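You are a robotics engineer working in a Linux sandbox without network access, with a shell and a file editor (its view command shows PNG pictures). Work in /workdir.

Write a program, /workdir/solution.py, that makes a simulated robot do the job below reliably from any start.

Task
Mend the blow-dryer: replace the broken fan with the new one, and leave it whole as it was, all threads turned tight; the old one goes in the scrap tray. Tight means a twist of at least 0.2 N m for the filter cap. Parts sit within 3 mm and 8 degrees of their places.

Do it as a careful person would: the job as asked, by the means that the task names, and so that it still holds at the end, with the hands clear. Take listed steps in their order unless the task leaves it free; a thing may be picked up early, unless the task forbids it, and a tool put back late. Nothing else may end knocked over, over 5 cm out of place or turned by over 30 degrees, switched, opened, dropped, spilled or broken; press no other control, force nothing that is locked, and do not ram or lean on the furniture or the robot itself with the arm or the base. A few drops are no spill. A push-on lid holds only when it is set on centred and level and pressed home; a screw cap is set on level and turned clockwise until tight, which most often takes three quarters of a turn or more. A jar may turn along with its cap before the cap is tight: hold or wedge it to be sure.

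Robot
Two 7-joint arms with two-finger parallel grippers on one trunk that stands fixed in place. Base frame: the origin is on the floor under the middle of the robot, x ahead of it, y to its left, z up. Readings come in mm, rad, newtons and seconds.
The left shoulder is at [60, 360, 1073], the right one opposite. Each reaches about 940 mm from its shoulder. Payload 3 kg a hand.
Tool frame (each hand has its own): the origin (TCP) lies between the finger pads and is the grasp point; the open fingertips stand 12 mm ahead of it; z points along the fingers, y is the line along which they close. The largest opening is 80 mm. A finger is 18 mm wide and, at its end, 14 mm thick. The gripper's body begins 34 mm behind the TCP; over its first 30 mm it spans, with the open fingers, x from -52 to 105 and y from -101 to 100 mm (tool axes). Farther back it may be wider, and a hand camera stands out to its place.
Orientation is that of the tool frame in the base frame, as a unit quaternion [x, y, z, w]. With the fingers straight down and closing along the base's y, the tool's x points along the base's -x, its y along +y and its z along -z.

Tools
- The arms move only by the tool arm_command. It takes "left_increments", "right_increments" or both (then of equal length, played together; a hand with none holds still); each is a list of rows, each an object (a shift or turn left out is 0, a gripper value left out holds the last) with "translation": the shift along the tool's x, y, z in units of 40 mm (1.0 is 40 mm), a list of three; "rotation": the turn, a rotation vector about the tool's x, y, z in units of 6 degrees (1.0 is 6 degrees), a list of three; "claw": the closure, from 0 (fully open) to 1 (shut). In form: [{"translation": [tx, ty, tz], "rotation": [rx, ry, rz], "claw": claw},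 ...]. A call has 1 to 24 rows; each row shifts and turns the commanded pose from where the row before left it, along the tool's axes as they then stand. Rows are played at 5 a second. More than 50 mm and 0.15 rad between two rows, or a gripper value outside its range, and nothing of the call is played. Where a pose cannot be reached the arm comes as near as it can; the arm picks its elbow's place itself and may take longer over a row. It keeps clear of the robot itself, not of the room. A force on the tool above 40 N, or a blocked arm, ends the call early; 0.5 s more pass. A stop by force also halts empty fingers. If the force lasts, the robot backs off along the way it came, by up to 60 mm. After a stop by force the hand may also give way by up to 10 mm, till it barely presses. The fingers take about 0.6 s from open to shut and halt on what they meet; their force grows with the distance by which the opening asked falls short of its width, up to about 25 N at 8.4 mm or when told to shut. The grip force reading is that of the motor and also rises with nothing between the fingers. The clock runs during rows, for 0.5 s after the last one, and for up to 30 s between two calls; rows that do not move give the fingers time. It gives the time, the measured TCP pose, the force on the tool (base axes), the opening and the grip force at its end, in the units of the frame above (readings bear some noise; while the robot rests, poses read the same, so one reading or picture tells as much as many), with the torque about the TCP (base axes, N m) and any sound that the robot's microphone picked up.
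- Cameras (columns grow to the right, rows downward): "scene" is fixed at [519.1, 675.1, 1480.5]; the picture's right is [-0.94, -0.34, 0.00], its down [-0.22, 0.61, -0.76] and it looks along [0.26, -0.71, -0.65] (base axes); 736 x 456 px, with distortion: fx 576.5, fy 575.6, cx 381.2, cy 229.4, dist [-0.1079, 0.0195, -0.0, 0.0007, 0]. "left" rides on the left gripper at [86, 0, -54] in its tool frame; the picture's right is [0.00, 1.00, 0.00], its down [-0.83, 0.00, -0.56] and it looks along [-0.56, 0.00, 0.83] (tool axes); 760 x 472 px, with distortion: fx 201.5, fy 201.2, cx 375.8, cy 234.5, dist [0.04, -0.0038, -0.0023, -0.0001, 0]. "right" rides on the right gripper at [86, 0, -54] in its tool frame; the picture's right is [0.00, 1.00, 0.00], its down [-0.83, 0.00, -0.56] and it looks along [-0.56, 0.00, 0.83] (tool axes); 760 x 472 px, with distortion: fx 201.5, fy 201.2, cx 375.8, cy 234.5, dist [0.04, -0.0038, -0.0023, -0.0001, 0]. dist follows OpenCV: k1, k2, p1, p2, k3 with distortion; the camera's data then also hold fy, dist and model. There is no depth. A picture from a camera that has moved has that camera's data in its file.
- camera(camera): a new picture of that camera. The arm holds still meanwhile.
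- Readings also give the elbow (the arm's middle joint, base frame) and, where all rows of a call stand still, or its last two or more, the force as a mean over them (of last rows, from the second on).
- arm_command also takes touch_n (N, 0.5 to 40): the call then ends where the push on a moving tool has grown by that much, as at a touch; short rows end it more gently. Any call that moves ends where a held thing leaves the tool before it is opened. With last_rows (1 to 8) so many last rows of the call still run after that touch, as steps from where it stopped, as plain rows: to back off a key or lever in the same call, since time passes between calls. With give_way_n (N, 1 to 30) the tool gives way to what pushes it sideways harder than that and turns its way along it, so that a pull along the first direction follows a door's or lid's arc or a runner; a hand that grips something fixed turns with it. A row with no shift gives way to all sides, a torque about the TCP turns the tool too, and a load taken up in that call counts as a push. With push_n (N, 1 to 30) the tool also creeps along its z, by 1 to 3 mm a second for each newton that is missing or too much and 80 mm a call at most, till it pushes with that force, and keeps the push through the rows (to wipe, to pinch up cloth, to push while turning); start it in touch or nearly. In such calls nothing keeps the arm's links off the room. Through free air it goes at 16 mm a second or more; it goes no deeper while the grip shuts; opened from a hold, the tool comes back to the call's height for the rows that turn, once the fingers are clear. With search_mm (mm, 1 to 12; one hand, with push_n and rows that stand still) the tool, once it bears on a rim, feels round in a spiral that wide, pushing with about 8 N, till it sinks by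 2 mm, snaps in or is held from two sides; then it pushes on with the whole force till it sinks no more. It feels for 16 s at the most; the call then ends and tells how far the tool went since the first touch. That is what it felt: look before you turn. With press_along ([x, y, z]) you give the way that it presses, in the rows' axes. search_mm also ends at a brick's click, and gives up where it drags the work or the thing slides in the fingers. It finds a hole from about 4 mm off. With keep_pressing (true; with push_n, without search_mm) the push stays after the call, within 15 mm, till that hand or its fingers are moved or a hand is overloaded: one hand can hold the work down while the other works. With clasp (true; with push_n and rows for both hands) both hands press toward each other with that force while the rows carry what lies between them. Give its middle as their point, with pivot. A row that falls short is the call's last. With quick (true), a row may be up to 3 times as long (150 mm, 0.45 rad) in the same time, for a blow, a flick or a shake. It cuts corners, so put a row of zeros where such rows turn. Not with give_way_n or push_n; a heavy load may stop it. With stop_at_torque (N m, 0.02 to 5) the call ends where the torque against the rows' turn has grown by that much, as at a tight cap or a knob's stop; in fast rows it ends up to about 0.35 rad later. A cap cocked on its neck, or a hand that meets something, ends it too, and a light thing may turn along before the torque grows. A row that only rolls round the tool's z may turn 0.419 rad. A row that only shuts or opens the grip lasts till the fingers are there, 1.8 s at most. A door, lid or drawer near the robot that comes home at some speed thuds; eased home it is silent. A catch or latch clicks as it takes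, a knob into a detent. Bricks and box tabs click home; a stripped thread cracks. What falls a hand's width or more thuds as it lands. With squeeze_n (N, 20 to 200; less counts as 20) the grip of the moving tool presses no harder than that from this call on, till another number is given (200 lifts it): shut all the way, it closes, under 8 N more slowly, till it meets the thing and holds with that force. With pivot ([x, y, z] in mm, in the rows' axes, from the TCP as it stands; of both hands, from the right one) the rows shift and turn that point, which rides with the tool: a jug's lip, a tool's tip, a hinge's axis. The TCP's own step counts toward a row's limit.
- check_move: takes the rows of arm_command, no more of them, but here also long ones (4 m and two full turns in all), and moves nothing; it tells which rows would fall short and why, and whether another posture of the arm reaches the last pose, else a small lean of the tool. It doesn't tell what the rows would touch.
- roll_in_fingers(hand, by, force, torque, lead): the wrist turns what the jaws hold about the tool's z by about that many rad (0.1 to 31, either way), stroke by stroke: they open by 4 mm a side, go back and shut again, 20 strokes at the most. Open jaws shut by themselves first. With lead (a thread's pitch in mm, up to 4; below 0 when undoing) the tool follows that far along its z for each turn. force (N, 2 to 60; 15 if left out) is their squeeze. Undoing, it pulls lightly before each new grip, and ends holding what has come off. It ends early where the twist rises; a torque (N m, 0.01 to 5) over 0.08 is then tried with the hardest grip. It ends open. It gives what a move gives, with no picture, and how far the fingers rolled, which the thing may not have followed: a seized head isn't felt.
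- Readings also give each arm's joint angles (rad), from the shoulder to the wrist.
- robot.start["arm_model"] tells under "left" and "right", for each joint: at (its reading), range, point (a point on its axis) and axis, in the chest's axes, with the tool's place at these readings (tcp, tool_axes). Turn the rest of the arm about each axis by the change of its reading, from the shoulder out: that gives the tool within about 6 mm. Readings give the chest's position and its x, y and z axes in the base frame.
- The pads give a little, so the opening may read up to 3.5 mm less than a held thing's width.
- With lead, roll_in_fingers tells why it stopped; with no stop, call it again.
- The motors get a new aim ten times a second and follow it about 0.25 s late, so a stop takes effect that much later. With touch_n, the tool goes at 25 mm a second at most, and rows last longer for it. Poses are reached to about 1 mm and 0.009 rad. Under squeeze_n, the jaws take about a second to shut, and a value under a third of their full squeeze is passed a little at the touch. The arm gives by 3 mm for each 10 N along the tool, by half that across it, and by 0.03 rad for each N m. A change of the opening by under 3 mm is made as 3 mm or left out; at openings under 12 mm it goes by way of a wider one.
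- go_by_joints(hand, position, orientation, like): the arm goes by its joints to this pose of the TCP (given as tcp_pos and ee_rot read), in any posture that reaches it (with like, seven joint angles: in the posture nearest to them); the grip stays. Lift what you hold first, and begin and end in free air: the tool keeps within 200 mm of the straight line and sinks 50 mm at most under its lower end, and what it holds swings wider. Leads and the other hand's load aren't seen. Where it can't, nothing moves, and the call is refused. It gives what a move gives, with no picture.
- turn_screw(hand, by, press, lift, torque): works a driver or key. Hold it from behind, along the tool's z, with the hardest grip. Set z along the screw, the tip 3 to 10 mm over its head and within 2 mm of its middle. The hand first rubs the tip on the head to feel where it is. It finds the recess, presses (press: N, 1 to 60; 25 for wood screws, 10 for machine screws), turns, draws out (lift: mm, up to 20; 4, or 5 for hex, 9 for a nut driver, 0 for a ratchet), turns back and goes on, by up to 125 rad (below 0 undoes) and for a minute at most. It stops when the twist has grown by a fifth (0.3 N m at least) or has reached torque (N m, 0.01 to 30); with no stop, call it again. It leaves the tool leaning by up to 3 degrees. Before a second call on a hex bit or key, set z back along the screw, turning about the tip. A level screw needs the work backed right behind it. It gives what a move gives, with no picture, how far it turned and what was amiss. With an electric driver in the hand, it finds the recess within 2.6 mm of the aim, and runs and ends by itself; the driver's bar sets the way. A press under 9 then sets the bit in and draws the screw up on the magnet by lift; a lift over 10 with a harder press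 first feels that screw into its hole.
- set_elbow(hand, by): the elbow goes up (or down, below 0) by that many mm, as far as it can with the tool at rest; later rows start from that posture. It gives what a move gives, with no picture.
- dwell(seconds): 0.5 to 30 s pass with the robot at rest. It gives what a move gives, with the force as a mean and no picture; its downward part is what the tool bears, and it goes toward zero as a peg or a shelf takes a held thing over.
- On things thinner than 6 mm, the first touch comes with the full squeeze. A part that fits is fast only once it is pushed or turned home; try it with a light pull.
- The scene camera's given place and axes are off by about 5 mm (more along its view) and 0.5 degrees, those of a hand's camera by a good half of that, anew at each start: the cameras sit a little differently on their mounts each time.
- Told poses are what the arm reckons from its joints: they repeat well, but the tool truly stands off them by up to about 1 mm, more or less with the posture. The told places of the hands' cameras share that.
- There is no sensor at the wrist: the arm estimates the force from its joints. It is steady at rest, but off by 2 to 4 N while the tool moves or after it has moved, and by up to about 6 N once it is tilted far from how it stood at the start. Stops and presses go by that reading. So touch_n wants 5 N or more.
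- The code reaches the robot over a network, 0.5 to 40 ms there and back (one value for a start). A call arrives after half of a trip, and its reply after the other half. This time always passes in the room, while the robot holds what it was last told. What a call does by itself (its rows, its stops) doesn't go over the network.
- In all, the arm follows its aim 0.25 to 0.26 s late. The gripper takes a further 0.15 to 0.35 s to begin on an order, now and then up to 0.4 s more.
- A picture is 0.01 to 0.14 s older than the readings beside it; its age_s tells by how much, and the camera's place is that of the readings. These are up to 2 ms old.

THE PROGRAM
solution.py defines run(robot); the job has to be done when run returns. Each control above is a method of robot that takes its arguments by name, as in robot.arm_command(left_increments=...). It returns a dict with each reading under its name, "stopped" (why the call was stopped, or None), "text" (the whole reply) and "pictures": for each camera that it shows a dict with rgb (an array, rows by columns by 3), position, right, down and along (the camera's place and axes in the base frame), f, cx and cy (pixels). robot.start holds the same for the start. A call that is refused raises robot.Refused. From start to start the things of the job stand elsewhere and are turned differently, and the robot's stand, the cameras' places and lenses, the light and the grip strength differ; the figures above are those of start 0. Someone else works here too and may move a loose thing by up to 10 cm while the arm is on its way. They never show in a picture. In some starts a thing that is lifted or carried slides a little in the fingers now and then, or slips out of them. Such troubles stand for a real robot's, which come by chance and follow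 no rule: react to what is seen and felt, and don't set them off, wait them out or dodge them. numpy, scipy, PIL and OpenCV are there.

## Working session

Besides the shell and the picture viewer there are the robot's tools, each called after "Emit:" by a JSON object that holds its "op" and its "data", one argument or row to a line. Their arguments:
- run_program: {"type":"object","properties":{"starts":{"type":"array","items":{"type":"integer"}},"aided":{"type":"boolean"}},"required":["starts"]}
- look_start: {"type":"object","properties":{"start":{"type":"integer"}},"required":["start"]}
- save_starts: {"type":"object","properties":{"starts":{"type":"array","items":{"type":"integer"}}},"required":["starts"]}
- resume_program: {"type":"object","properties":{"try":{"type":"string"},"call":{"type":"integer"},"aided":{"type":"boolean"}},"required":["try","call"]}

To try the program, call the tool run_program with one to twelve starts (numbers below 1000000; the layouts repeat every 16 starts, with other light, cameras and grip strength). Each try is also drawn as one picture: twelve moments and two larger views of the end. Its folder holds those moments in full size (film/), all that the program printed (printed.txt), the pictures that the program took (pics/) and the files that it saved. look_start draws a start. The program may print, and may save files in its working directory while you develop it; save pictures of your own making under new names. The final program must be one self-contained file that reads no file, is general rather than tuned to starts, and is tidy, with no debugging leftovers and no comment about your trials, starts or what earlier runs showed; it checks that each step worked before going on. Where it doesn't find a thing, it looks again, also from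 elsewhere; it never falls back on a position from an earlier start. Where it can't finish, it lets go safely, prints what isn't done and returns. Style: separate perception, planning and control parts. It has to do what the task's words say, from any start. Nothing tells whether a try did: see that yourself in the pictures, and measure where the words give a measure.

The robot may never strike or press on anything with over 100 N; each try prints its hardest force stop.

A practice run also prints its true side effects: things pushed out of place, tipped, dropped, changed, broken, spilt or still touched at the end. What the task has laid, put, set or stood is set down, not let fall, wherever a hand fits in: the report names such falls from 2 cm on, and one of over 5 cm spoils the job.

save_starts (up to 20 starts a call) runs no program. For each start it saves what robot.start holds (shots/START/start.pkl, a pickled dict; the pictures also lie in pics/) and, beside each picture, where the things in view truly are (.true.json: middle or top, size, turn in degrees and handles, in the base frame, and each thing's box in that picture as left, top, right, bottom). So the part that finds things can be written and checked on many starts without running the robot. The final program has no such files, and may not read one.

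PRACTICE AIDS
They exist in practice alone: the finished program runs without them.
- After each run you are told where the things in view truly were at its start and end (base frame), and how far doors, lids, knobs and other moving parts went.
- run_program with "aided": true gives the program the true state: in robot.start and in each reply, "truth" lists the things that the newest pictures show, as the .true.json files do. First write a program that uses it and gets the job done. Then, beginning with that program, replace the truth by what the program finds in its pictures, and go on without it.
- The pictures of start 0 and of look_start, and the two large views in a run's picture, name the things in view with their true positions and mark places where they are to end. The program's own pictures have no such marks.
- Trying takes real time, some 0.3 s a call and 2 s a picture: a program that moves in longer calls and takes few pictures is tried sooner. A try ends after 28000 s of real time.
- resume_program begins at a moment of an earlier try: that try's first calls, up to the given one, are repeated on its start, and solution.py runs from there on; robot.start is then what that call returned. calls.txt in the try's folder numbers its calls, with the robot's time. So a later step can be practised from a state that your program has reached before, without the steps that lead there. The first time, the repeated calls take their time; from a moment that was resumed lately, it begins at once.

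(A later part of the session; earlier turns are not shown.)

```bash
cd /workdir; cat src/a_head.py src/b0_scene.py src/b1_view.py
```

```text
"""Replace the broken fan of a blow-dryer that stands nose-down in its stand.

Filter cap and lint basket come off and wait on the mat, the old fan goes in the scrap tray, the new
one is pressed on, and basket and cap go back. Lengths are in mm, in the base frame unless stated.
"""
import itertools
from dataclasses import dataclass, field
from functools import cached_property

import cv2
import numpy as np
from scipy import ndimage, optimize
from scipy.spatial.transform import Rotation

UP = np.array([0.0, 0.0, 1.0])


@dataclass(frozen=True)
class Part:
    """A round part. Heights count from its foot, the seat's from the bench."""
    name: str
    radius: float
    height: float
    seat: float
    grip_width: float
    tips_above_foot: float


CAP = Part("filter cap", 29.5, 52.0, 118.0, 58.5, 25.0)
BASKET = Part("lint basket", 23.0, 38.5, 124.0, 45.4, 16.5)
OLD_FAN = Part("broken fan", 19.5, 24.0, 131.0, 13.0, 13.5)
NEW_FAN = Part("new fan", 19.5, 24.0, 131.0, 13.0, 13.5)

THREAD_PITCH = 3.0
HANDLE_TOP = 105.0
TRAY_HALF, TRAY_RIM, TRAY_FLOOR = 50.0, 26.0, 4.0
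LOW_CLUTTER = 42.0
FULL_OPENING = 80.0


class Trouble(Exception):
    """A step could not be done."""


def unit(v):
    return v / np.linalg.norm(v, axis=-1, keepdims=True)


def turn(axis, degrees):
    return Rotation.from_euler(axis, degrees, degrees=True).as_matrix()


def heading(degrees):
    a = np.radians(degrees)
    return np.stack([np.cos(a), np.sin(a), np.zeros_like(a)], -1)


def attitude(yaw, lean=0.0, spin=0.0):
    """Fingers down with the camera behind them as seen along yaw; lean tips the fingers forward."""
    return turn("z", yaw) @ np.diag([-1.0, 1.0, -1.0]) @ turn("y", -lean) @ turn("z", spin)


def at_height(point, z):
    return np.array([point[0], point[1], z], float)


def lattice(*axes):
    return np.stack(np.meshgrid(*axes, indexing="ij"), -1).reshape(-1, len(axes))



@dataclass(frozen=True)
class Plane:
    point: np.ndarray
    normal: np.ndarray

    def distance(self, points):
        return (points - self.point) @ self.normal


@dataclass
class Scene:
    """What is known of the bench. Places are those of a thing's foot."""
    axis: np.ndarray
    handle: float
    tray: np.ndarray = None
    tray_yaw: float = 0.0
    backdrop: Plane = None
    mat: np.ndarray = None
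    bare_spots: np.ndarray = None
    clutter: np.ndarray = None
    low_clutter: np.ndarray = None
    lying: dict = field(default_factory=dict)
    fitted: list = field(default_factory=lambda: [OLD_FAN, BASKET, CAP])

    @property
    def bench(self):
        return self.axis[2]

    def seat(self, part):
        return self.axis + part.seat * UP

    def inside_mat(self, points):
        """How far points lie inside the mat's border; below zero they are outside."""
        middles = (self.mat + np.roll(self.mat, 1, axis=0)) / 2
        inward = unit(self.mat.mean(0) - middles)
        return (points[..., :2] @ inward.T - (middles * inward).sum(1)).min(-1)

    def has_room(self, feet, part):
        """Where a part could stand: before the sheet and beside the dryer's stand."""
        return ((self.backdrop.distance(feet) > 0.7 * part.radius)
                & (np.linalg.norm((feet - self.axis)[..., :2], axis=-1) > 28 + part.radius))

# ---------------------------------------------------------------------------------------------
# Perception
# ---------------------------------------------------------------------------------------------

@dataclass(frozen=True)
class Mount:
    """A hand camera's place and axes in the tool frame, and the gains that take out its colour cast."""
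    place: np.ndarray
    axes: np.ndarray
    gains: np.ndarray


class View:
    """A hand camera's picture, with the pose and opening of the hand that took it."""

    def __init__(self, picture, tcp, tool, gap, mount=None):
        told_axes = Rotation.from_matrix([picture["right"], picture["down"], picture["along"]]).as_matrix()
        self.mount = mount or Mount((np.array(picture["position"]) - tcp) @ tool, told_axes @ tool, np.ones(3))
        self.rgb = np.ascontiguousarray(picture["rgb"] * self.mount.gains, np.float32)
        self.tcp, self.tool, self.gap = tcp, tool, gap
        self.focal = np.array([picture["f"], picture.get("fy", picture["f"])])
        self.centre = np.array([picture["cx"], picture["cy"]])
        self.dist = np.array(picture.get("dist", np.zeros(5)), float)

    @property
    def origin(self):
        return self.tcp + self.tool @ self.mount.place

    @cached_property
    def tones(self):
        """Lightness, blue against yellow, and red against green."""
        mix = np.array([[1 / 3, 1 / 3, 1 / 3], [-0.5, -0.5, 1], [1, -1, 0]], np.float32)
        return cv2.GaussianBlur(self.rgb, (0, 0), 0.7) @ mix.T

    @cached_property
    def colours(self):
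        """Lightness against the whole picture's, and the logarithms of blue over red and green over both."""
        smooth = cv2.GaussianBlur(self.rgb, (0, 0), 1.0)
        red, green, blue = np.moveaxis(np.log(smooth + 4), -1, 0)
        return np.dstack([smooth.mean(-1) / self.brightness, blue - red, green - (red + blue) / 2])

    @cached_property
    def brightness(self):
        return float(np.median(self.rgb[::8, ::8]))

    def project(self, points):
        local = (points - self.origin) @ (self.tool @ self.mount.axes.T)
        depth = np.maximum(local[..., 2], 1e-3)
        x, y = np.clip(local[..., 0] / depth, -3, 3), np.clip(local[..., 1] / depth, -3, 3)
        k1, k2, p1, p2, k3 = self.dist
        r2 = np.minimum(x * x + y * y, 6.0)
        gain = 1 + r2 * (k1 + r2 * (k2 + r2 * k3))
        bent = [x * gain + 2 * p1 * x * y + p2 * (r2 + 2 * x * x), y * gain + 2 * p2 * x * y + p1 * (r2 + 2 * y * y)]
        return np.stack(bent, -1) * self.focal + self.centre

    def scale_at(self, point):
        """Pixels to the millimetre."""
        return self.focal[0] / np.linalg.norm(point - self.origin)

    def colours_at(self, points):
        return np.moveaxis(sample(self.colours, self.project(points)), -1, 0)

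    def sees(self, points, balls=()):
        """Which points lie in the picture and are hidden neither by this hand nor by a (centre, radius) ball."""
        pixels = self.project(points)
        height, width = self.rgb.shape[:2]
        seen = ((pixels > 1) & (pixels < (width - 2, height - 2))).all(-1)
        lens, local = self.mount.place, (points - self.tcp) @ self.tool
        ray = local - lens
        for x in (10.0, 0.0, -10.0):
            share = (x - lens[0]) / np.minimum(ray[..., 0], -1e-6)
            side, z = np.abs(lens[1] + share * ray[..., 1]) - self.gap / 2, lens[2] + share * ray[..., 2]
            finger = (z < 13.5) & (side > -1.5 + np.clip(-12 - z, 0, 8)) & (side < 16 + np.clip(-4 - z, 0, 14))
            seen &= (share > 1) | ~(finger | (z < -26))
        length = np.linalg.norm(ray, axis=-1)
        for centre, radius in balls:
            to_ball = (centre - self.origin) @ self.tool
            along = ray @ to_ball / length
            seen &= (along > length) | (to_ball @ to_ball - along ** 2 > radius ** 2)
        return seen


def sample(image, pixels):
    flat = pixels.reshape(-1, 2).astype(np.float32)
    padded = np.pad(flat, ((0, -len(flat) % 1024), (0, 0))).reshape(-1, 1024, 2)
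    values = cv2.remap(image, padded, None, cv2.INTER_LINEAR, borderMode=cv2.BORDER_REPLICATE)
    return values.reshape(-1, *image.shape[2:])[:len(flat)].reshape(pixels.shape[:-1] + image.shape[2:])


LIGHTER, DARKER, LESS_RED, DIFFERENT = (1, 0, 0), (-1, 0, 0), (0, 0, -1), (0, 0, 0)


@dataclass
class Outline:
    """Edge points, their tangents and outward directions, and how the tones change going outward."""
    points: np.ndarray
    tangents: np.ndarray
    outward: np.ndarray
    change: np.ndarray

    @staticmethod
    def join(pieces):
        return Outline(*[np.concatenate([getattr(piece, name) for piece in pieces])
                         for name in ("points", "tangents", "outward", "change")])

    @staticmethod
    def line(start, end, outward, change, count=16):
        points = np.linspace(start, end, count)
        return Outline(points, np.tile(unit(points[-1] - points[0]), (count, 1)), np.tile(outward, (count, 1)),
                       np.tile(change, (count, 1)))

    @staticmethod
    def arc(radius, z, first, last, change, spacing=1.3):
        angles = np.linspace(first, last, int(np.radians(last - first) * radius / spacing) + 2)
        return Outline(radius * heading(angles) + z * UP, heading(angles + 90), heading(angles),
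                       np.tile(change, (len(angles), 1)))

    def placed(self, origin, axes=np.eye(3)):
        return Outline(origin + self.points @ axes.T, self.tangents @ axes.T, self.outward @ axes.T, self.change)

    def where(self, keep):
        return Outline(self.points[keep], self.tangents[keep], self.outward[keep], self.change[keep])


def edge_strength(view, outline, points, reach):
    """For each set of points (a shifted copy of the outline's), how well each lies on an edge, from -1 to 1."""
    here = view.project(outline.points)
    normals = unit((view.project(outline.points + 0.1 * outline.tangents) - here)[:, ::-1] * (1, -1))
    normals *= np.sign(((view.project(outline.points + 0.1 * outline.outward) - here) * normals).sum(1))[:, None]
    pixels = view.project(points)
    step = sample(view.tones, pixels + reach * normals) - sample(view.tones, pixels - reach * normals)
    step = ndimage.uniform_filter1d(step, 5, axis=-2)
    step = np.where(outline.change.any(1), (step * outline.change).sum(-1), np.linalg.norm(step, axis=-1))
    return step / (np.abs(step) + 0.25 * view.brightness)


def climb(score, start, span, finest=0.05):
    """Coarse-to-fine grid search for the parameters with the highest score; score(trials, coarseness)."""
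    best, span = np.array(start, float), np.array(span, float)
    ticks = np.linspace(-1, 1, 13)
    while True:
        trials = best + lattice(*[ticks * s if s else [0.0] for s in span])
        spacing = span * (ticks[1] - ticks[0])
        values = score(trials, spacing.max())
        best = trials[np.argmax(values)]
        if spacing.max() <= finest:
            return best, float(values.max())
        span, ticks = spacing * 1.2, np.linspace(-1, 1, 5)


PAD_SHIFT = np.array([0.5, 0.0, -2.0])


def pad_outline(gap):
    """The dark finger pads as the hand's own camera sees them, in the tool frame."""
    pieces = []
    for side in (1.0, -1.0):
        inner, root, outer = side * (gap / 2 + np.array([1.5, 8.1, 8.93]))
        pieces += [Outline.line((9, inner, 11), (9, root, 11), (0, 0, 1), LIGHTER, 12),
                   Outline.line((9, outer, 9.5), (9, outer, -1), (0, side, 0), LIGHTER),
                   Outline.line((6, root, -3.23), (-7, root, -3.23), (0, side, 0), LIGHTER),
                   Outline.line((-9, inner, -3.23), (-9, root - side, -3.23), (-1, 0, 0), LIGHTER, 12)]
    return Outline.join(pieces).placed(PAD_SHIFT)


def calibrated_mount(view):
    """Where the camera truly sits, from where it sees the hand's open pads, and its cast, from the white body."""
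    outline = pad_outline(view.gap).placed(view.tcp, view.tool)

    def score(shifts, coarseness):
        points = outline.points - (shifts @ view.tool.T)[:, None]
        return edge_strength(view, outline, points, max(0.8, 1.2 * coarseness)).mean(1)

    shift, quality = climb(score, np.zeros(3), (10, 10, 10))
    third = view.rgb.shape[1] // 3
    white = np.median(view.rgb[-40:-8, third:-third], axis=(0, 1))
    return Mount(view.mount.place + shift, view.mount.axes, white.mean() / white) if quality > 0.25 else None


# Edges of upright things: kind, radius, height or heights over the foot, and the change going outward.
CAP_EDGES = [("far", 28.8, 49.8, LIGHTER), ("sides", 28.9, (6, 44), LIGHTER), ("near", 29.0, 0.0, LIGHTER)]
BASKET_TOP = [("far", 22.3, 38.0, DIFFERENT), ("far", 20.0, 37.7, LIGHTER), ("near", 22.4, 36.3, DARKER),
              ("near", 19.5, 36.5, LIGHTER), ("sides", 22.3, (10, 32), DIFFERENT)]
FAN_EDGES = [("far", 6.9, 22.5, DARKER), ("near", 7.1, 22.5, DARKER), ("near", 20.0, 0.5, DARKER)]
TRAY_EDGES = [("square", 49.0, (1.0, 25.0), LESS_RED)]
SHAPES = {
    "filter cap": CAP_EDGES,
    "lint basket": BASKET_TOP + [("near", 23.0, -0.3, LIGHTER)],
    "seated basket": BASKET_TOP + [("near", 23.2, 7.5, DARKER)],
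    "new fan": FAN_EDGES,
    "held fan": [("near", 20.0, 0.25, DARKER), ("near", 18.6, 1.3, LIGHTER), ("sides", 6.6, (12, 21), DARKER)],
    "broken fan": FAN_EDGES,
    "motor": [("far", 11.2, 0.0, DARKER), ("near", 11.1, 0.0, DARKER), ("far", 2.5, 13.9, DARKER), ("near", 2.5, 13.9, DARKER)],
}


def shape_outline(shape, eye, sparse=1.0):
    """The edges of a shape as seen from a point, both in the shape's own frame."""
    toward, distance = np.degrees(np.arctan2(eye[1], eye[0])), np.hypot(eye[0], eye[1])
    pieces = []
    for kind, radius, z, change in shape:
        half = np.degrees(np.arccos(min(radius / max(distance, 1e-6), 0.9)))
        spacing = sparse * radius ** 0.5 / 4
        if kind == "near":
            pieces.append(Outline.arc(radius, z, toward - half, toward + half, change, spacing))
        elif kind == "far":
            pieces.append(Outline.arc(radius, z, toward + half, toward + 360 - half, change, spacing))
        elif kind == "square":
            for out in heading(np.arange(0, 360, 90)):
                middle = radius * out + z[0 if eye @ out > radius else 1] * UP
                along = 0.8 * radius * np.cross(UP, out)
                pieces.append(Outline.line(middle - along, middle + along, out, change, 30))
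        elif distance > 1.3 * radius:
            for out in heading(toward + np.array([half, -half])):
                pieces.append(Outline.line(radius * out + z[0] * UP, radius * out + z[1] * UP, out, change, int(20 / sparse)))
    return Outline.join(pieces)


def visible_outline(view, shape, foot, axes=np.eye(3)):
    outline = shape_outline(shape, (view.origin - foot) @ axes).placed(foot, axes)
    return outline.where(view.sees(outline.points))


def fit_shape(views, shape, foot, span, axes=np.eye(3)):
    """The place of a shape near a guess, and how well its edges match there."""
    for span in (np.array(span, float), np.minimum(span, 0.8)):
        pairs = [(view, visible_outline(view, shape, foot, axes)) for view in views]
        pairs = [(view, outline) for view, outline in pairs if len(outline.points) > 15]
        if not pairs:
            return foot, 0.0

        def score(shifts, coarseness):
            return np.mean([edge_strength(view, outline, outline.points + shifts[:, None],
                                          max(0.8, 0.6 * coarseness * view.scale_at(foot))).mean(1)
                            for view, outline in pairs], axis=0)

        shift, quality = climb(score, np.zeros(3), span)
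        foot = foot + shift
    return foot, quality
```

```bash
cd /workdir; cat src/b2_survey.py src/b3_parts.py
```

```text
def ramp(values, low, high):
    return np.clip((values - low) / (high - low), 0, 1)


def blueness(light, blue, green):
    return ramp(blue, 0.35, 0.6) * ramp(light, 0.9, 0.7)


def darkness(light, blue, green):
    return ramp(light, 0.55, 0.35) * ramp(np.abs(blue), 0.5, 0.3)


def redness(light, blue, green):
    return ramp(-blue, 0.5, 0.8) * ramp(-green, 0.08, 0.2)


def yellowness(light, blue, green):
    return ramp(-blue, 0.3, 0.7) * ramp(green, 0.08, 0.25)


def vividness(light, blue, green):
    return ramp(np.hypot(blue / 2, 2 * green), 0.3, 0.45)


def average_seen(views, points, measure, balls=(), least=1):
    """The mean of a colour measure over the views that see each point; nan where too few do."""
    seen = np.array([view.sees(points, balls) for view in views])
    values = np.array([measure(*view.colours_at(points)) for view in views])
    return np.where(seen.sum(0) >= least, (values * seen).sum(0) / np.maximum(seen.sum(0), 1), np.nan)


def find_dryer(views):
    """The foot of the axis of a blue barrel under a dark cap, or None."""
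    def match(view, feet):
        toward = np.degrees(np.arctan2(*(view.origin - feet)[:, 1::-1].T))
        facing = 30 * heading(toward[:, None] + (-38, 0, 38))
        barrel = feet[:, None] + np.hstack([facing + z * UP for z in (92, 110)])
        cap = feet[:, None] + np.hstack([facing + z * UP for z in (126, 144, 162)] + [170 * UP - facing / 2])
        seen = view.sees(feet + 100 * UP)
        return seen * blueness(*view.colours_at(barrel)).mean(1) * darkness(*view.colours_at(cap)).mean(1)

    feet = lattice(np.arange(400, 950, 7.0), np.arange(-500, 501, 7.0), np.arange(660, 821, 10.0))
    facing_sides = [feet + 30 * unit((view.origin - feet) * (1, 1, 0)) + 100 * UP for view in views]
    feet = feet[sum(blueness(*view.colours_at(side)) > 0.5 for view, side in zip(views, facing_sides)) >= 2]
    if not len(feet):
        return None
    scores = np.sort([match(view, feet) for view in views], axis=0)[-2:].prod(0)
    if scores.max() < 0.25:
        return None
    foot, quality = fit_shape(views, CAP_EDGES, feet[np.argmax(scores)] + CAP.seat * UP, (12, 12, 12))
    return foot - CAP.seat * UP if quality > 0.2 else None


def find_handle(views, axis):
    """The heading of the dark handle with its yellow label, or None."""
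    headings = np.arange(0, 360, 0.5)
    body = dryer_balls(Scene(axis, 0.0))[:BODY_BALLS]

    def along(distances, measure):
        points = axis + HANDLE_TOP * UP + heading(headings)[:, None] * np.array(distances)[:, None]
        return np.nan_to_num(average_seen(views, points, measure, body)).mean(1)

    score = along(np.arange(64, 92, 3), yellowness) * along((44, 50, 106, 114, 122), darkness)
    score = ndimage.gaussian_filter1d(score, 4, mode="wrap")
    return float(headings[np.argmax(score)]) if score.max() > 0.15 else None


BODY_BALLS = 7


def dryer_balls(scene):
    """Balls that cover the dryer, for telling what it hides: first the body, then the handle and its fork."""
    top = CAP.seat + 30 if CAP in scene.fitted else CAP.seat + 15
    along = heading(scene.handle)
    return ([(scene.axis + z * UP, 37.0) for z in np.linspace(5, top, BODY_BALLS)]
            + [(scene.axis + u * along + 90 * UP, 21.0) for u in range(45, 126, 16)]
            + [(scene.axis + 91 * along + z * UP, 27.0) for z in (10, 35, 60, 80)])


class Floor:
    """A square grid on the bench round the dryer."""

    def __init__(self, axis, spacing=2.0):
        self.spacing = spacing
        xs, ys = np.arange(-280, 201, spacing), np.arange(-380, 381, spacing)
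        self.points = axis + lattice(xs, ys, [0.0]).reshape(len(xs), len(ys), 3)


def find_tray(views, scene):
    """The middle of the red square tray's foot and its yaw, or None."""
    floor = Floor(scene.axis)
    red = average_seen(views, floor.points + 0.7 * TRAY_RIM * UP, redness, dryer_balls(scene))
    evidence = np.nan_to_num(2 * red - 1).astype(np.float32)
    offsets = lattice(np.arange(-45, 46), np.arange(-45, 46), [0]) * floor.spacing
    best = (0.5, None, None)
    for yaw in range(-45, 45, 2):
        out = np.abs(offsets @ turn("z", yaw)).max(1).reshape(91, 91) - TRAY_HALF
        inside, around = out < 0, (out > 0) & (out < 14)
        kernel = (inside / inside.sum() - around / around.sum()).astype(np.float32) / 2
        match = cv2.filter2D(evidence, -1, kernel, borderType=cv2.BORDER_CONSTANT)
        if match.max() > best[0]:
            best = (match.max(), floor.points.reshape(-1, 3)[np.argmax(match)], float(yaw))
    _, foot, yaw = best
    return None if foot is None else (fit_shape(views, TRAY_EDGES, foot, (9, 9, 0), turn("z", yaw))[0], yaw)


def find_mat(views, scene):
    """The corners of the grey mat that the dryer stands on, and the spots of it that are bare."""
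    floor = Floor(scene.axis)
    balls = dryer_balls(scene)

    def greyness(light, blue, green):
        return ramp(blue, 0.08, 0.03) * ramp(blue, -0.33, -0.24) * ramp(np.abs(green), 0.1, 0.06) * (light > 0.4)

    def roughness(light, blue, green):
        light = np.log(light + 0.05)
        return np.abs(cv2.GaussianBlur(light, (0, 0), 0.8) - cv2.GaussianBlur(light, (0, 0), 3.0))

    grey = np.nan_to_num(average_seen(views, floor.points, greyness, balls)) > 0.6
    grey = ndimage.binary_opening(grey & (scene.backdrop.distance(floor.points) > 4), np.ones((5, 5)))
    labels, _ = ndimage.label(grey)
    close = labels[grey & (np.linalg.norm(floor.points - scene.axis, axis=-1) < 110)]
    if not close.size:
        return None
    mat = labels == np.bincount(close).argmax()
    corners = cv2.boxPoints(cv2.minAreaRect(floor.points[mat][:, :2].astype(np.float32)))
    bare = mat & (np.nan_to_num(average_seen(views, floor.points, roughness, balls), nan=1) < 0.04)
    room = ndimage.distance_transform_edt(ndimage.binary_closing(bare)) * floor.spacing
    return corners, floor.points[::5, ::5][room[::5, ::5] > CAP.radius + 6]


def find_backdrop(views, scene):
    """The leaning sheet behind the dryer: the plane on which the views agree best, or None."""
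    balls = dryer_balls(scene)
    ys, zs = np.arange(-170, 191, 4.0), np.arange(8, 130, 3.0)
    y, z = np.meshgrid(ys, zs, indexing="ij")

    def sheet(foot, slope, skew):
        return scene.axis + np.stack([foot + slope * z + skew * y, y, z], -1)

    def agreement(foot, slope, skew, blur):
        points = sheet(foot, slope, skew)
        details, seen = [], np.array([view.sees(points, balls) for view in views])
        for view in views:
            light = np.log(view.colours_at(points)[0] + 0.2)
            details.append(cv2.GaussianBlur(light, (0, 0), blur) - cv2.GaussianBlur(light, (0, 0), 4 * blur))
        details = np.clip(details, -0.2, 0.2) * seen
        own = (details ** 2).sum(0)
        return (details.sum(0) ** 2 - own).sum() / max((own * (seen.sum(0) - 1)).sum(), 1e-6)

    start = max(lattice(np.arange(70, 260, 9.0), (0.3, 0.5, 0.7, 0.9), (0.0,)), key=lambda p: agreement(*p, 1.5))
    best = optimize.minimize(lambda p: -agreement(*p, 0.7), start, method="Nelder-Mead", options={
        "initial_simplex": start + np.diag([0, 5, 0.1, 0.02])[:, 1:], "xatol": 0.05, "fatol": 0.002, "maxfev": 150})
    foot, slope, skew = best.x
    return Plane(scene.axis + (foot, 0, 0), unit(np.array([-1, skew, slope]))) if -best.fun > 0.25 else None


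def find_clutter(views, scene):
    """Points on the sheet and on the columns that look coloured from every view, and a layer for low things."""
    ground = Floor(scene.axis, 6.0).points
    off_mat = (scene.inside_mat(ground) < -4) & (scene.backdrop.distance(ground) > 0)
    levels = np.arange(0, 170, 6.0)
    columns = ground[:, :, None] + levels[:, None] * UP
    solid = np.nan_to_num(average_seen(views, columns, vividness, dryer_balls(scene), 3))
    filled = np.cumsum(solid, axis=-1) / np.arange(1, len(levels) + 1)
    tops = (levels * ((solid > 0.85) & (filled > 0.7))).max(-1) * off_mat
    tops = np.maximum(tops, ndimage.maximum_filter(tops, 3) - 6)
    standing = (levels <= tops[..., None]) & (levels > LOW_CLUTTER) & off_mat[..., None]
    sheet = scene.axis + lattice([0.0], np.arange(-400, 401, 6.0), np.arange(0, 261, 6.0))
    sheet[:, 0] -= scene.backdrop.distance(sheet) / scene.backdrop.normal[0]
    return np.vstack([sheet, columns[standing]]), ground[off_mat] + LOW_CLUTTER * UP


def edge_map(views, shape, feet, balls):
    """How well an upright shape's edges match at each of some places that lie close together."""
    middle, total, count = feet.mean(0), np.zeros(len(feet)), np.zeros(len(feet))
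    for view in views:
        outline = shape_outline(shape, view.origin - middle, 2.0).placed(middle)
        seen = view.sees(feet + 10 * UP, balls) & view.sees(feet + 25 * UP, balls)
        if seen.any():
            reach = max(1.0, 1.2 * view.scale_at(middle))
            total[seen] += edge_strength(view, outline, outline.points + (feet[seen] - middle)[:, None], reach).mean(1)
            count += seen
    return total / (count + 0.25)


def candidates(views, scene, part, around, radius, count=4):
    """The places within a radius where the part may be standing on the bench, likeliest first."""
    tile = lattice(np.arange(-24, 25, 2.0), np.arange(-24, 25, 2.0), [0.0])
    steps = np.arange(-(radius + 25) // 50, (radius + 25) // 50 + 1) * 50
    feet, scores = [], []
    for offset in lattice(steps, steps, [0.0]):
        places = at_height(around, scene.bench) + offset + tile
        places = places[(np.linalg.norm((places - around)[:, :2], axis=1) < radius) & scene.has_room(places, part)]
        if len(places):
            feet.append(places)
            scores.append(edge_map(views, SHAPES[part.name], places, dryer_balls(scene)))
    if not feet:
        return []
    feet, scores, found = np.vstack(feet), np.concatenate(scores), []
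    for _ in range(count):
        best = feet[np.argmax(scores)]
        scores[np.linalg.norm(feet - best, axis=1) < 12] = -1
        found.append(fit_shape(views, SHAPES[part.name], best, (2.5, 2.5, 0)))
    return sorted(found, key=lambda item: -item[1])
```

```bash
cd /workdir; cat src/c_plan.py src/d_ctrl.py
```

```text
# ---------------------------------------------------------------------------------------------
# Planning
# ---------------------------------------------------------------------------------------------

SHOULDER = {"left": np.array([60.0, 360.0, 1073.0]), "right": np.array([60.0, -360.0, 1073.0])}
YAW_RANGE = {"left": (-200, 70), "right": (-70, 200)}
AMPLE_ROOM = 16.0
BODY_ROUNDING = 10.0
BODY_BOXES = [
    [(-18, -101, -112), (18, 101, -34)],
    [(-28, -65, -112), (28, 65, -38)],
    [(-52, -16, -84), (-22, 16, -40)],
    [(70, -16, -82), (106, 16, -42)],
    [(22, -8, -100), (72, 8, -58)],
    [(-48, -48, -260), (48, 48, -102)],
]


@dataclass(frozen=True)
class Pose:
    point: np.ndarray
    yaw: float = 0.0
    lean: float = 0.0

    @property
    def axes(self):
        return attitude(self.yaw, self.lean)

    def shifted(self, by):
        return Pose(self.point + by, self.yaw, self.lean)

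    def lifted_to(self, z):
        return Pose(at_height(self.point, z), self.yaw, self.lean)


def spare_reach(side, pose):
    """How much farther the arm could stretch at this pose."""
    fingers = pose.axes[:, 2]
    to_wrist = pose.point - 207 * fingers - SHOULDER[side]
    along = to_wrist @ fingers
    return 719 - np.hypot(np.linalg.norm(to_wrist - along * fingers) - 88, along)


def within_reach(side, pose, spare=12.0):
    """The pose, drawn back toward the shoulder as far as the arm needs."""
    back = unit(at_height(SHOULDER[side] - pose.point, 0))
    while spare_reach(side, pose) < spare:
        pose = pose.shifted(4 * back)
    return pose


def hand_boxes(opening):
    h = opening / 2
    fingers = [[(-9, h, -8), (9, h + 14, 12)], [(-9, -h - 14, -8), (9, -h, 12)],
               [(-11, h, -34), (11, h + 27, -8)], [(-11, -h - 27, -34), (11, -h, -8)]]
    return np.array(BODY_BOXES + fingers, np.float32)


def box_points(low, high, spacing=6.0):
    grid = lattice(*[np.linspace(a, b, int((b - a) / spacing) + 2) for a, b in zip(low, high)])
    return grid[((grid == low) | (grid == high)).any(1)]


def post_points(foot, radius, height):
    ring = radius * heading(np.arange(0, 360, 340 / radius))
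    side = [ring + z * UP for z in np.linspace(0, height, int(height / 6) + 2)]
    return foot + np.vstack(side + [ring / 2 + height * UP, [height * UP]])


def hand_points(pose, opening):
    return pose.point + np.vstack([box_points(*box, 12.0) for box in hand_boxes(opening)]) @ pose.axes.T


class Obstacles:
    """Points on everything that a hand has to keep off, above a level bench."""

    def __init__(self, bench, clouds):
        self.bench = bench
        self.points = np.vstack(clouds).astype(np.float32)

    def near(self, point):
        return Obstacles(self.bench, [self.points[np.linalg.norm(self.points - point, axis=1) < 260]])

    def room(self, pose, opening):
        boxes, axes = hand_boxes(opening), pose.axes
        middle, half = boxes.mean(1), (boxes[:, 1] - boxes[:, 0]) / 2
        lowest = (middle @ axes[2] - half @ np.abs(axes[2]))[:len(BODY_BOXES)].min()
        local = ((self.points - pose.point) @ axes).astype(np.float32)
        local = local[(local[:, 2] < 12 + AMPLE_ROOM) & (np.abs(local[:, 0] - 27) < 79 + AMPLE_ROOM)]
        rounding = BODY_ROUNDING * (np.arange(len(boxes), dtype=np.float32) < 2)
        outside = np.maximum(np.abs(local[:, None] - middle) - half + rounding[:, None], 0)
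        nearest = (np.sqrt((outside ** 2).sum(-1)) - rounding).min(initial=AMPLE_ROOM)
        return min(nearest, pose.point[2] + lowest - self.bench)


def obstacles(scene, ignoring=None, extra=()):
    along_handle = turn("z", scene.handle).T
    body = CAP.seat + CAP.height if CAP in scene.fitted else OLD_FAN.seat
    clouds = [post_points(scene.axis, 36, CAP.seat), post_points(scene.axis, 28, body),
              scene.axis + box_points((25, -14, 0), (136, 14, HANDLE_TOP)) @ along_handle,
              scene.axis + box_points((85, -27, 0), (97, 27, 96)) @ along_handle,
              scene.clutter, *extra]
    foot = scene.lying.get(ignoring, scene.axis)
    clouds.append(scene.low_clutter[np.linalg.norm((scene.low_clutter - foot)[:, :2], axis=1) > 55])
    walls = box_points((-TRAY_HALF, -TRAY_HALF, 0), (TRAY_HALF, TRAY_HALF, TRAY_RIM))
    clouds.append(scene.tray + walls[np.abs(walls[:, :2]).max(1) == TRAY_HALF] @ turn("z", scene.tray_yaw).T)
    clouds += [post_points(foot, part.radius, part.height) for part, foot in scene.lying.items() if part != ignoring]
    return Obstacles(scene.bench, clouds)


def grip_height(part, lean=0.0):
    """Height of the TCP over the foot of a gripped part."""
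    a = np.radians(abs(lean))
    return part.tips_above_foot + 12 * np.cos(a) + 9 * np.sin(a)


def approach_opening(part):
    return min(FULL_OPENING, part.grip_width + 20)


def yaws(side, step=10):
    return range(YAW_RANGE[side][0], YAW_RANGE[side][1] + 1, step)


def ranked(side, options, around, opening, least_room=2.0):
    """Of (pose, cost) options, the poses that are clear and in reach, best first."""
    around = around.near(options[0][0].point)
    scored = []
    for pose, cost in options:
        reach = min(spare_reach(side, pose), spare_reach(side, pose.shifted(50 * UP)))
        room = around.room(pose, opening) if reach > 0 else 0
        if room >= least_room:
            scored.append((cost - room - 0.2 * min(reach, 15), len(scored), pose))
    return [pose for *_, pose in sorted(scored)]


def working_side(scene):
    """The arm that best reaches straight down on the dryer."""
    return max(SHOULDER, key=lambda side: spare_reach(side, Pose(scene.seat(CAP) + 60 * UP)))


def grasps(scene, side, part, foot):
    """Ways to take an upright part off the bench. The cap is only taken along its axis, to be turned."""
    leans = (0,) if part == CAP else (0, 10, -10, 20, -20)
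    options = [(Pose(foot + grip_height(part, lean) * UP, yaw, lean), 0.25 * abs(lean) + 0.01 * abs(yaw))
               for lean in leans for yaw in yaws(side, 5)]
    poses = ranked(side, options, obstacles(scene, ignoring=part), approach_opening(part))
    seated = scene.seat(part) - foot
    return [pose for pose in poses if spare_reach(side, pose.shifted(seated + 30 * UP)) > -2]


def parking_places(scene, side, part):
    """Poses that stand a part held straight on a bare spot of the mat, well off everything else."""
    around = obstacles(scene, ignoring=part)
    things = around.points[::3, :2]
    options = []
    for spot in scene.bare_spots:
        gap = np.linalg.norm(things - spot[:2], axis=1).min() - part.radius
        if gap > 20:
            cost = 0.02 * np.linalg.norm(spot - scene.axis) - 0.3 * min(gap, 65)
            options += [(Pose(spot + grip_height(part) * UP, yaw), cost + 0.02 * abs(yaw)) for yaw in (0, 40, -40)]
    options = sorted(options, key=lambda option: option[1])[:240]
    return ranked(side, options, around, approach_opening(part), least_room=6.0) if options else []


def holds_on_handle(scene, side):
    """Poses that rest shut fingertips on the handle, leaning away to leave room over the fan."""
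    spot = scene.axis + 55 * heading(scene.handle) + HANDLE_TOP * UP
    options = []
    for yaw, lean in itertools.product(yaws(side), (45, 52)):
        aside = abs((yaw - scene.handle) % 360 - 180)
        if aside <= 70:
            axes = attitude(yaw, lean)
            options.append((Pose(spot - axes @ (9, 0, 12), yaw, lean), 0.1 * aside + 0.1 * lean))
    around = obstacles(scene)
    around.points = around.points[np.linalg.norm(around.points - spot, axis=1) > 45]
    return ranked(side, options, around, 0.0) if options else []


def pulls(scene, side, foot, other_hand):
    """Ways to take the seated old fan by its hub beside the hand that holds the dryer down."""
    around = obstacles(scene, extra=[hand_points(other_hand, 0.0), hand_points(other_hand.shifted(-30 * UP), 0.0)])
    around.points = around.points[np.linalg.norm(around.points[:, :2] - foot[:2], axis=1) > 30]
    options = [(Pose(foot + grip_height(OLD_FAN, lean) * UP, yaw, lean), 0.1 * lean + 0.01 * abs(yaw))
               for lean in (0, 8, 15, 22, 28) for yaw in yaws(side)]
    return ranked(side, options, around, approach_opening(OLD_FAN), least_room=5.0)


def tray_places(scene, side, held_lean):
    """Poses that set the old fan on the tray's floor, at most a little tilted."""
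    options = []
    for offset in lattice((-15, 0, 15), (-15, 0, 15), (0,)):
        foot = scene.tray + turn("z", scene.tray_yaw) @ offset + TRAY_FLOOR * UP
        for tilt, yaw in itertools.product((0, 7, 14), yaws(side)):
            lean = held_lean - tilt
            point = foot + (grip_height(OLD_FAN, held_lean) + OLD_FAN.radius * np.sin(np.radians(tilt))) * UP
            options.append((Pose(point, yaw, lean), 0.2 * tilt + 0.08 * np.linalg.norm(offset) + 0.005 * abs(yaw)))
    return ranked(side, options, obstacles(scene), OLD_FAN.grip_width + 10)


# ---------------------------------------------------------------------------------------------
# Control
# ---------------------------------------------------------------------------------------------

class Slipped(Trouble):
    """A carried part has left the fingers."""


class Link:
    """The robot and its newest readings."""

    def __init__(self, robot):
        self.robot = robot
        self.reading = robot.start

    def call(self, control, **arguments):
        try:
            self.reading = getattr(self.robot, control)(**arguments)
        except self.robot.Refused as refusal:
            raise Trouble(f"{control} was refused: {refusal}") from None
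        return self.reading


class Hand:
    """One arm with its gripper and camera."""

    def __init__(self, link, side):
        self.link, self.side = link, side
        self.holding = None
        self.mount = None

    def read(self, name):
        return np.array(self.link.reading[f"{self.side}_{name}"], float)

    @property
    def point(self):
        return self.read("tcp_pos")

    @property
    def axes(self):
        return Rotation.from_quat(self.read("ee_rot")).as_matrix()

    @property
    def gap(self):
        return float(self.read("finger_gap"))

    @property
    def lift_force(self):
        return self.read("wrist_force")[2]

    @property
    def pose(self):
        axes = self.axes
        yaw = np.degrees(np.arctan2(-axes[0, 1], axes[1, 1]))
        wrist = np.degrees(self.read("joint angles")[6] - 0.45) * (1 if self.side == "left" else -1)
        yaw += 360 * round((wrist - yaw) / 360)
        return Pose(self.point, yaw, np.degrees(np.arctan2(axes[:, 2] @ heading(yaw), -axes[2, 2])))

    def rows_along(self, path, step=40.0, turn_step=7.5):
        rows, last = [], self.pose
        point, axes = self.point, self.axes
        for goal in path:
            swing = np.hypot(goal.yaw - last.yaw, goal.lean - last.lean)
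            count = max(1, int(np.ceil(max(np.linalg.norm(goal.point - last.point) / step, swing / turn_step))))
            for share in np.arange(1, count + 1) / count:
                next_point = last.point + share * (goal.point - last.point)
                next_axes = attitude(last.yaw + share * (goal.yaw - last.yaw),
                                     last.lean + share * (goal.lean - last.lean))
                rotation = Rotation.from_matrix(axes.T @ next_axes).as_rotvec(degrees=True)
                rows.append({"translation": (axes.T @ (next_point - point) / 40).tolist(),
                             "rotation": (rotation / 6).tolist()})
                point, axes = next_point, next_axes
            last = goal
        return rows

    def command(self, rows, **options):
        """Play rows. Returns why they were cut short, or None."""
        for first in range(0, len(rows), 24):
            reply = self.link.call("arm_command", **{f"{self.side}_increments": rows[first:first + 24]}, **options)
            if self.holding and self.gap < self.holding.grip_width - 5:
                raise Slipped(f"the {self.holding.name} slipped out of the fingers")
            if reply["stopped"]:
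                return reply["stopped"]
        return None

    def can_follow(self, *path):
        rows = self.rows_along(path, step=120.0, turn_step=40.0)
        reply = self.link.robot.check_move(**{f"{self.side}_increments": rows})
        return "every row is in reach" in reply["text"]

    def move(self, *path, step=40.0):
        stopped = self.command(self.rows_along(path, step))
        if stopped and np.linalg.norm(self.point - path[-1].point) > 6:
            raise Trouble(f"the {self.side} arm did not get through: {stopped}")

    def settle(self, pose, within=0.35):
        """Move to a pose, and correct until the readings agree with it sideways."""
        self.move(pose, step=20.0)
        for _ in range(4):
            if np.linalg.norm((self.point - pose.point)[:2]) <= within:
                break
            self.move(pose)

    def path_over(self, pose, height):
        """Up to a safe height, across, and no farther down than that."""
        now = self.pose
        rise = [within_reach(self.side, now.lifted_to(height), 0.0)] if now.point[2] < height - 3 else []
        return rise + [pose.lifted_to(max(height, pose.point[2]))]

    def lower(self, pose, step=5.0, force=5.0):
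        """Go gently toward a pose. Returns whether something was touched on the way."""
        return bool(self.command(self.rows_along([pose], step), touch_n=force))

    def shift(self, by, step=20.0, **options):
        """Shift the commanded pose, which keeps whatever push the hand already has."""
        count = max(1, int(np.ceil(np.linalg.norm(by) / step)))
        return self.command([{"translation": (self.axes.T @ by / count / 40).tolist()}] * count, **options)

    def open(self, opening=FULL_OPENING):
        self.holding = None
        self.command([{"claw": 1 - opening / FULL_OPENING}])

    def grip(self, part):
        """Shut the fingers. Returns whether they hold something as wide as the part."""
        self.command([{"claw": 1.0}])
        self.holding = part if abs(self.gap - part.grip_width) < 2.5 else None
        return self.holding is not None

    def roll(self, by, torque):
        lead = THREAD_PITCH * np.sign(by)
        return self.link.call("roll_in_fingers", hand=self.side, by=by, force=25, torque=torque, lead=lead)

    def look(self):
        picture = self.link.robot.camera(camera=self.side)["pictures"][self.side]
        return View(picture, self.point, self.axes, self.gap, self.mount)
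```

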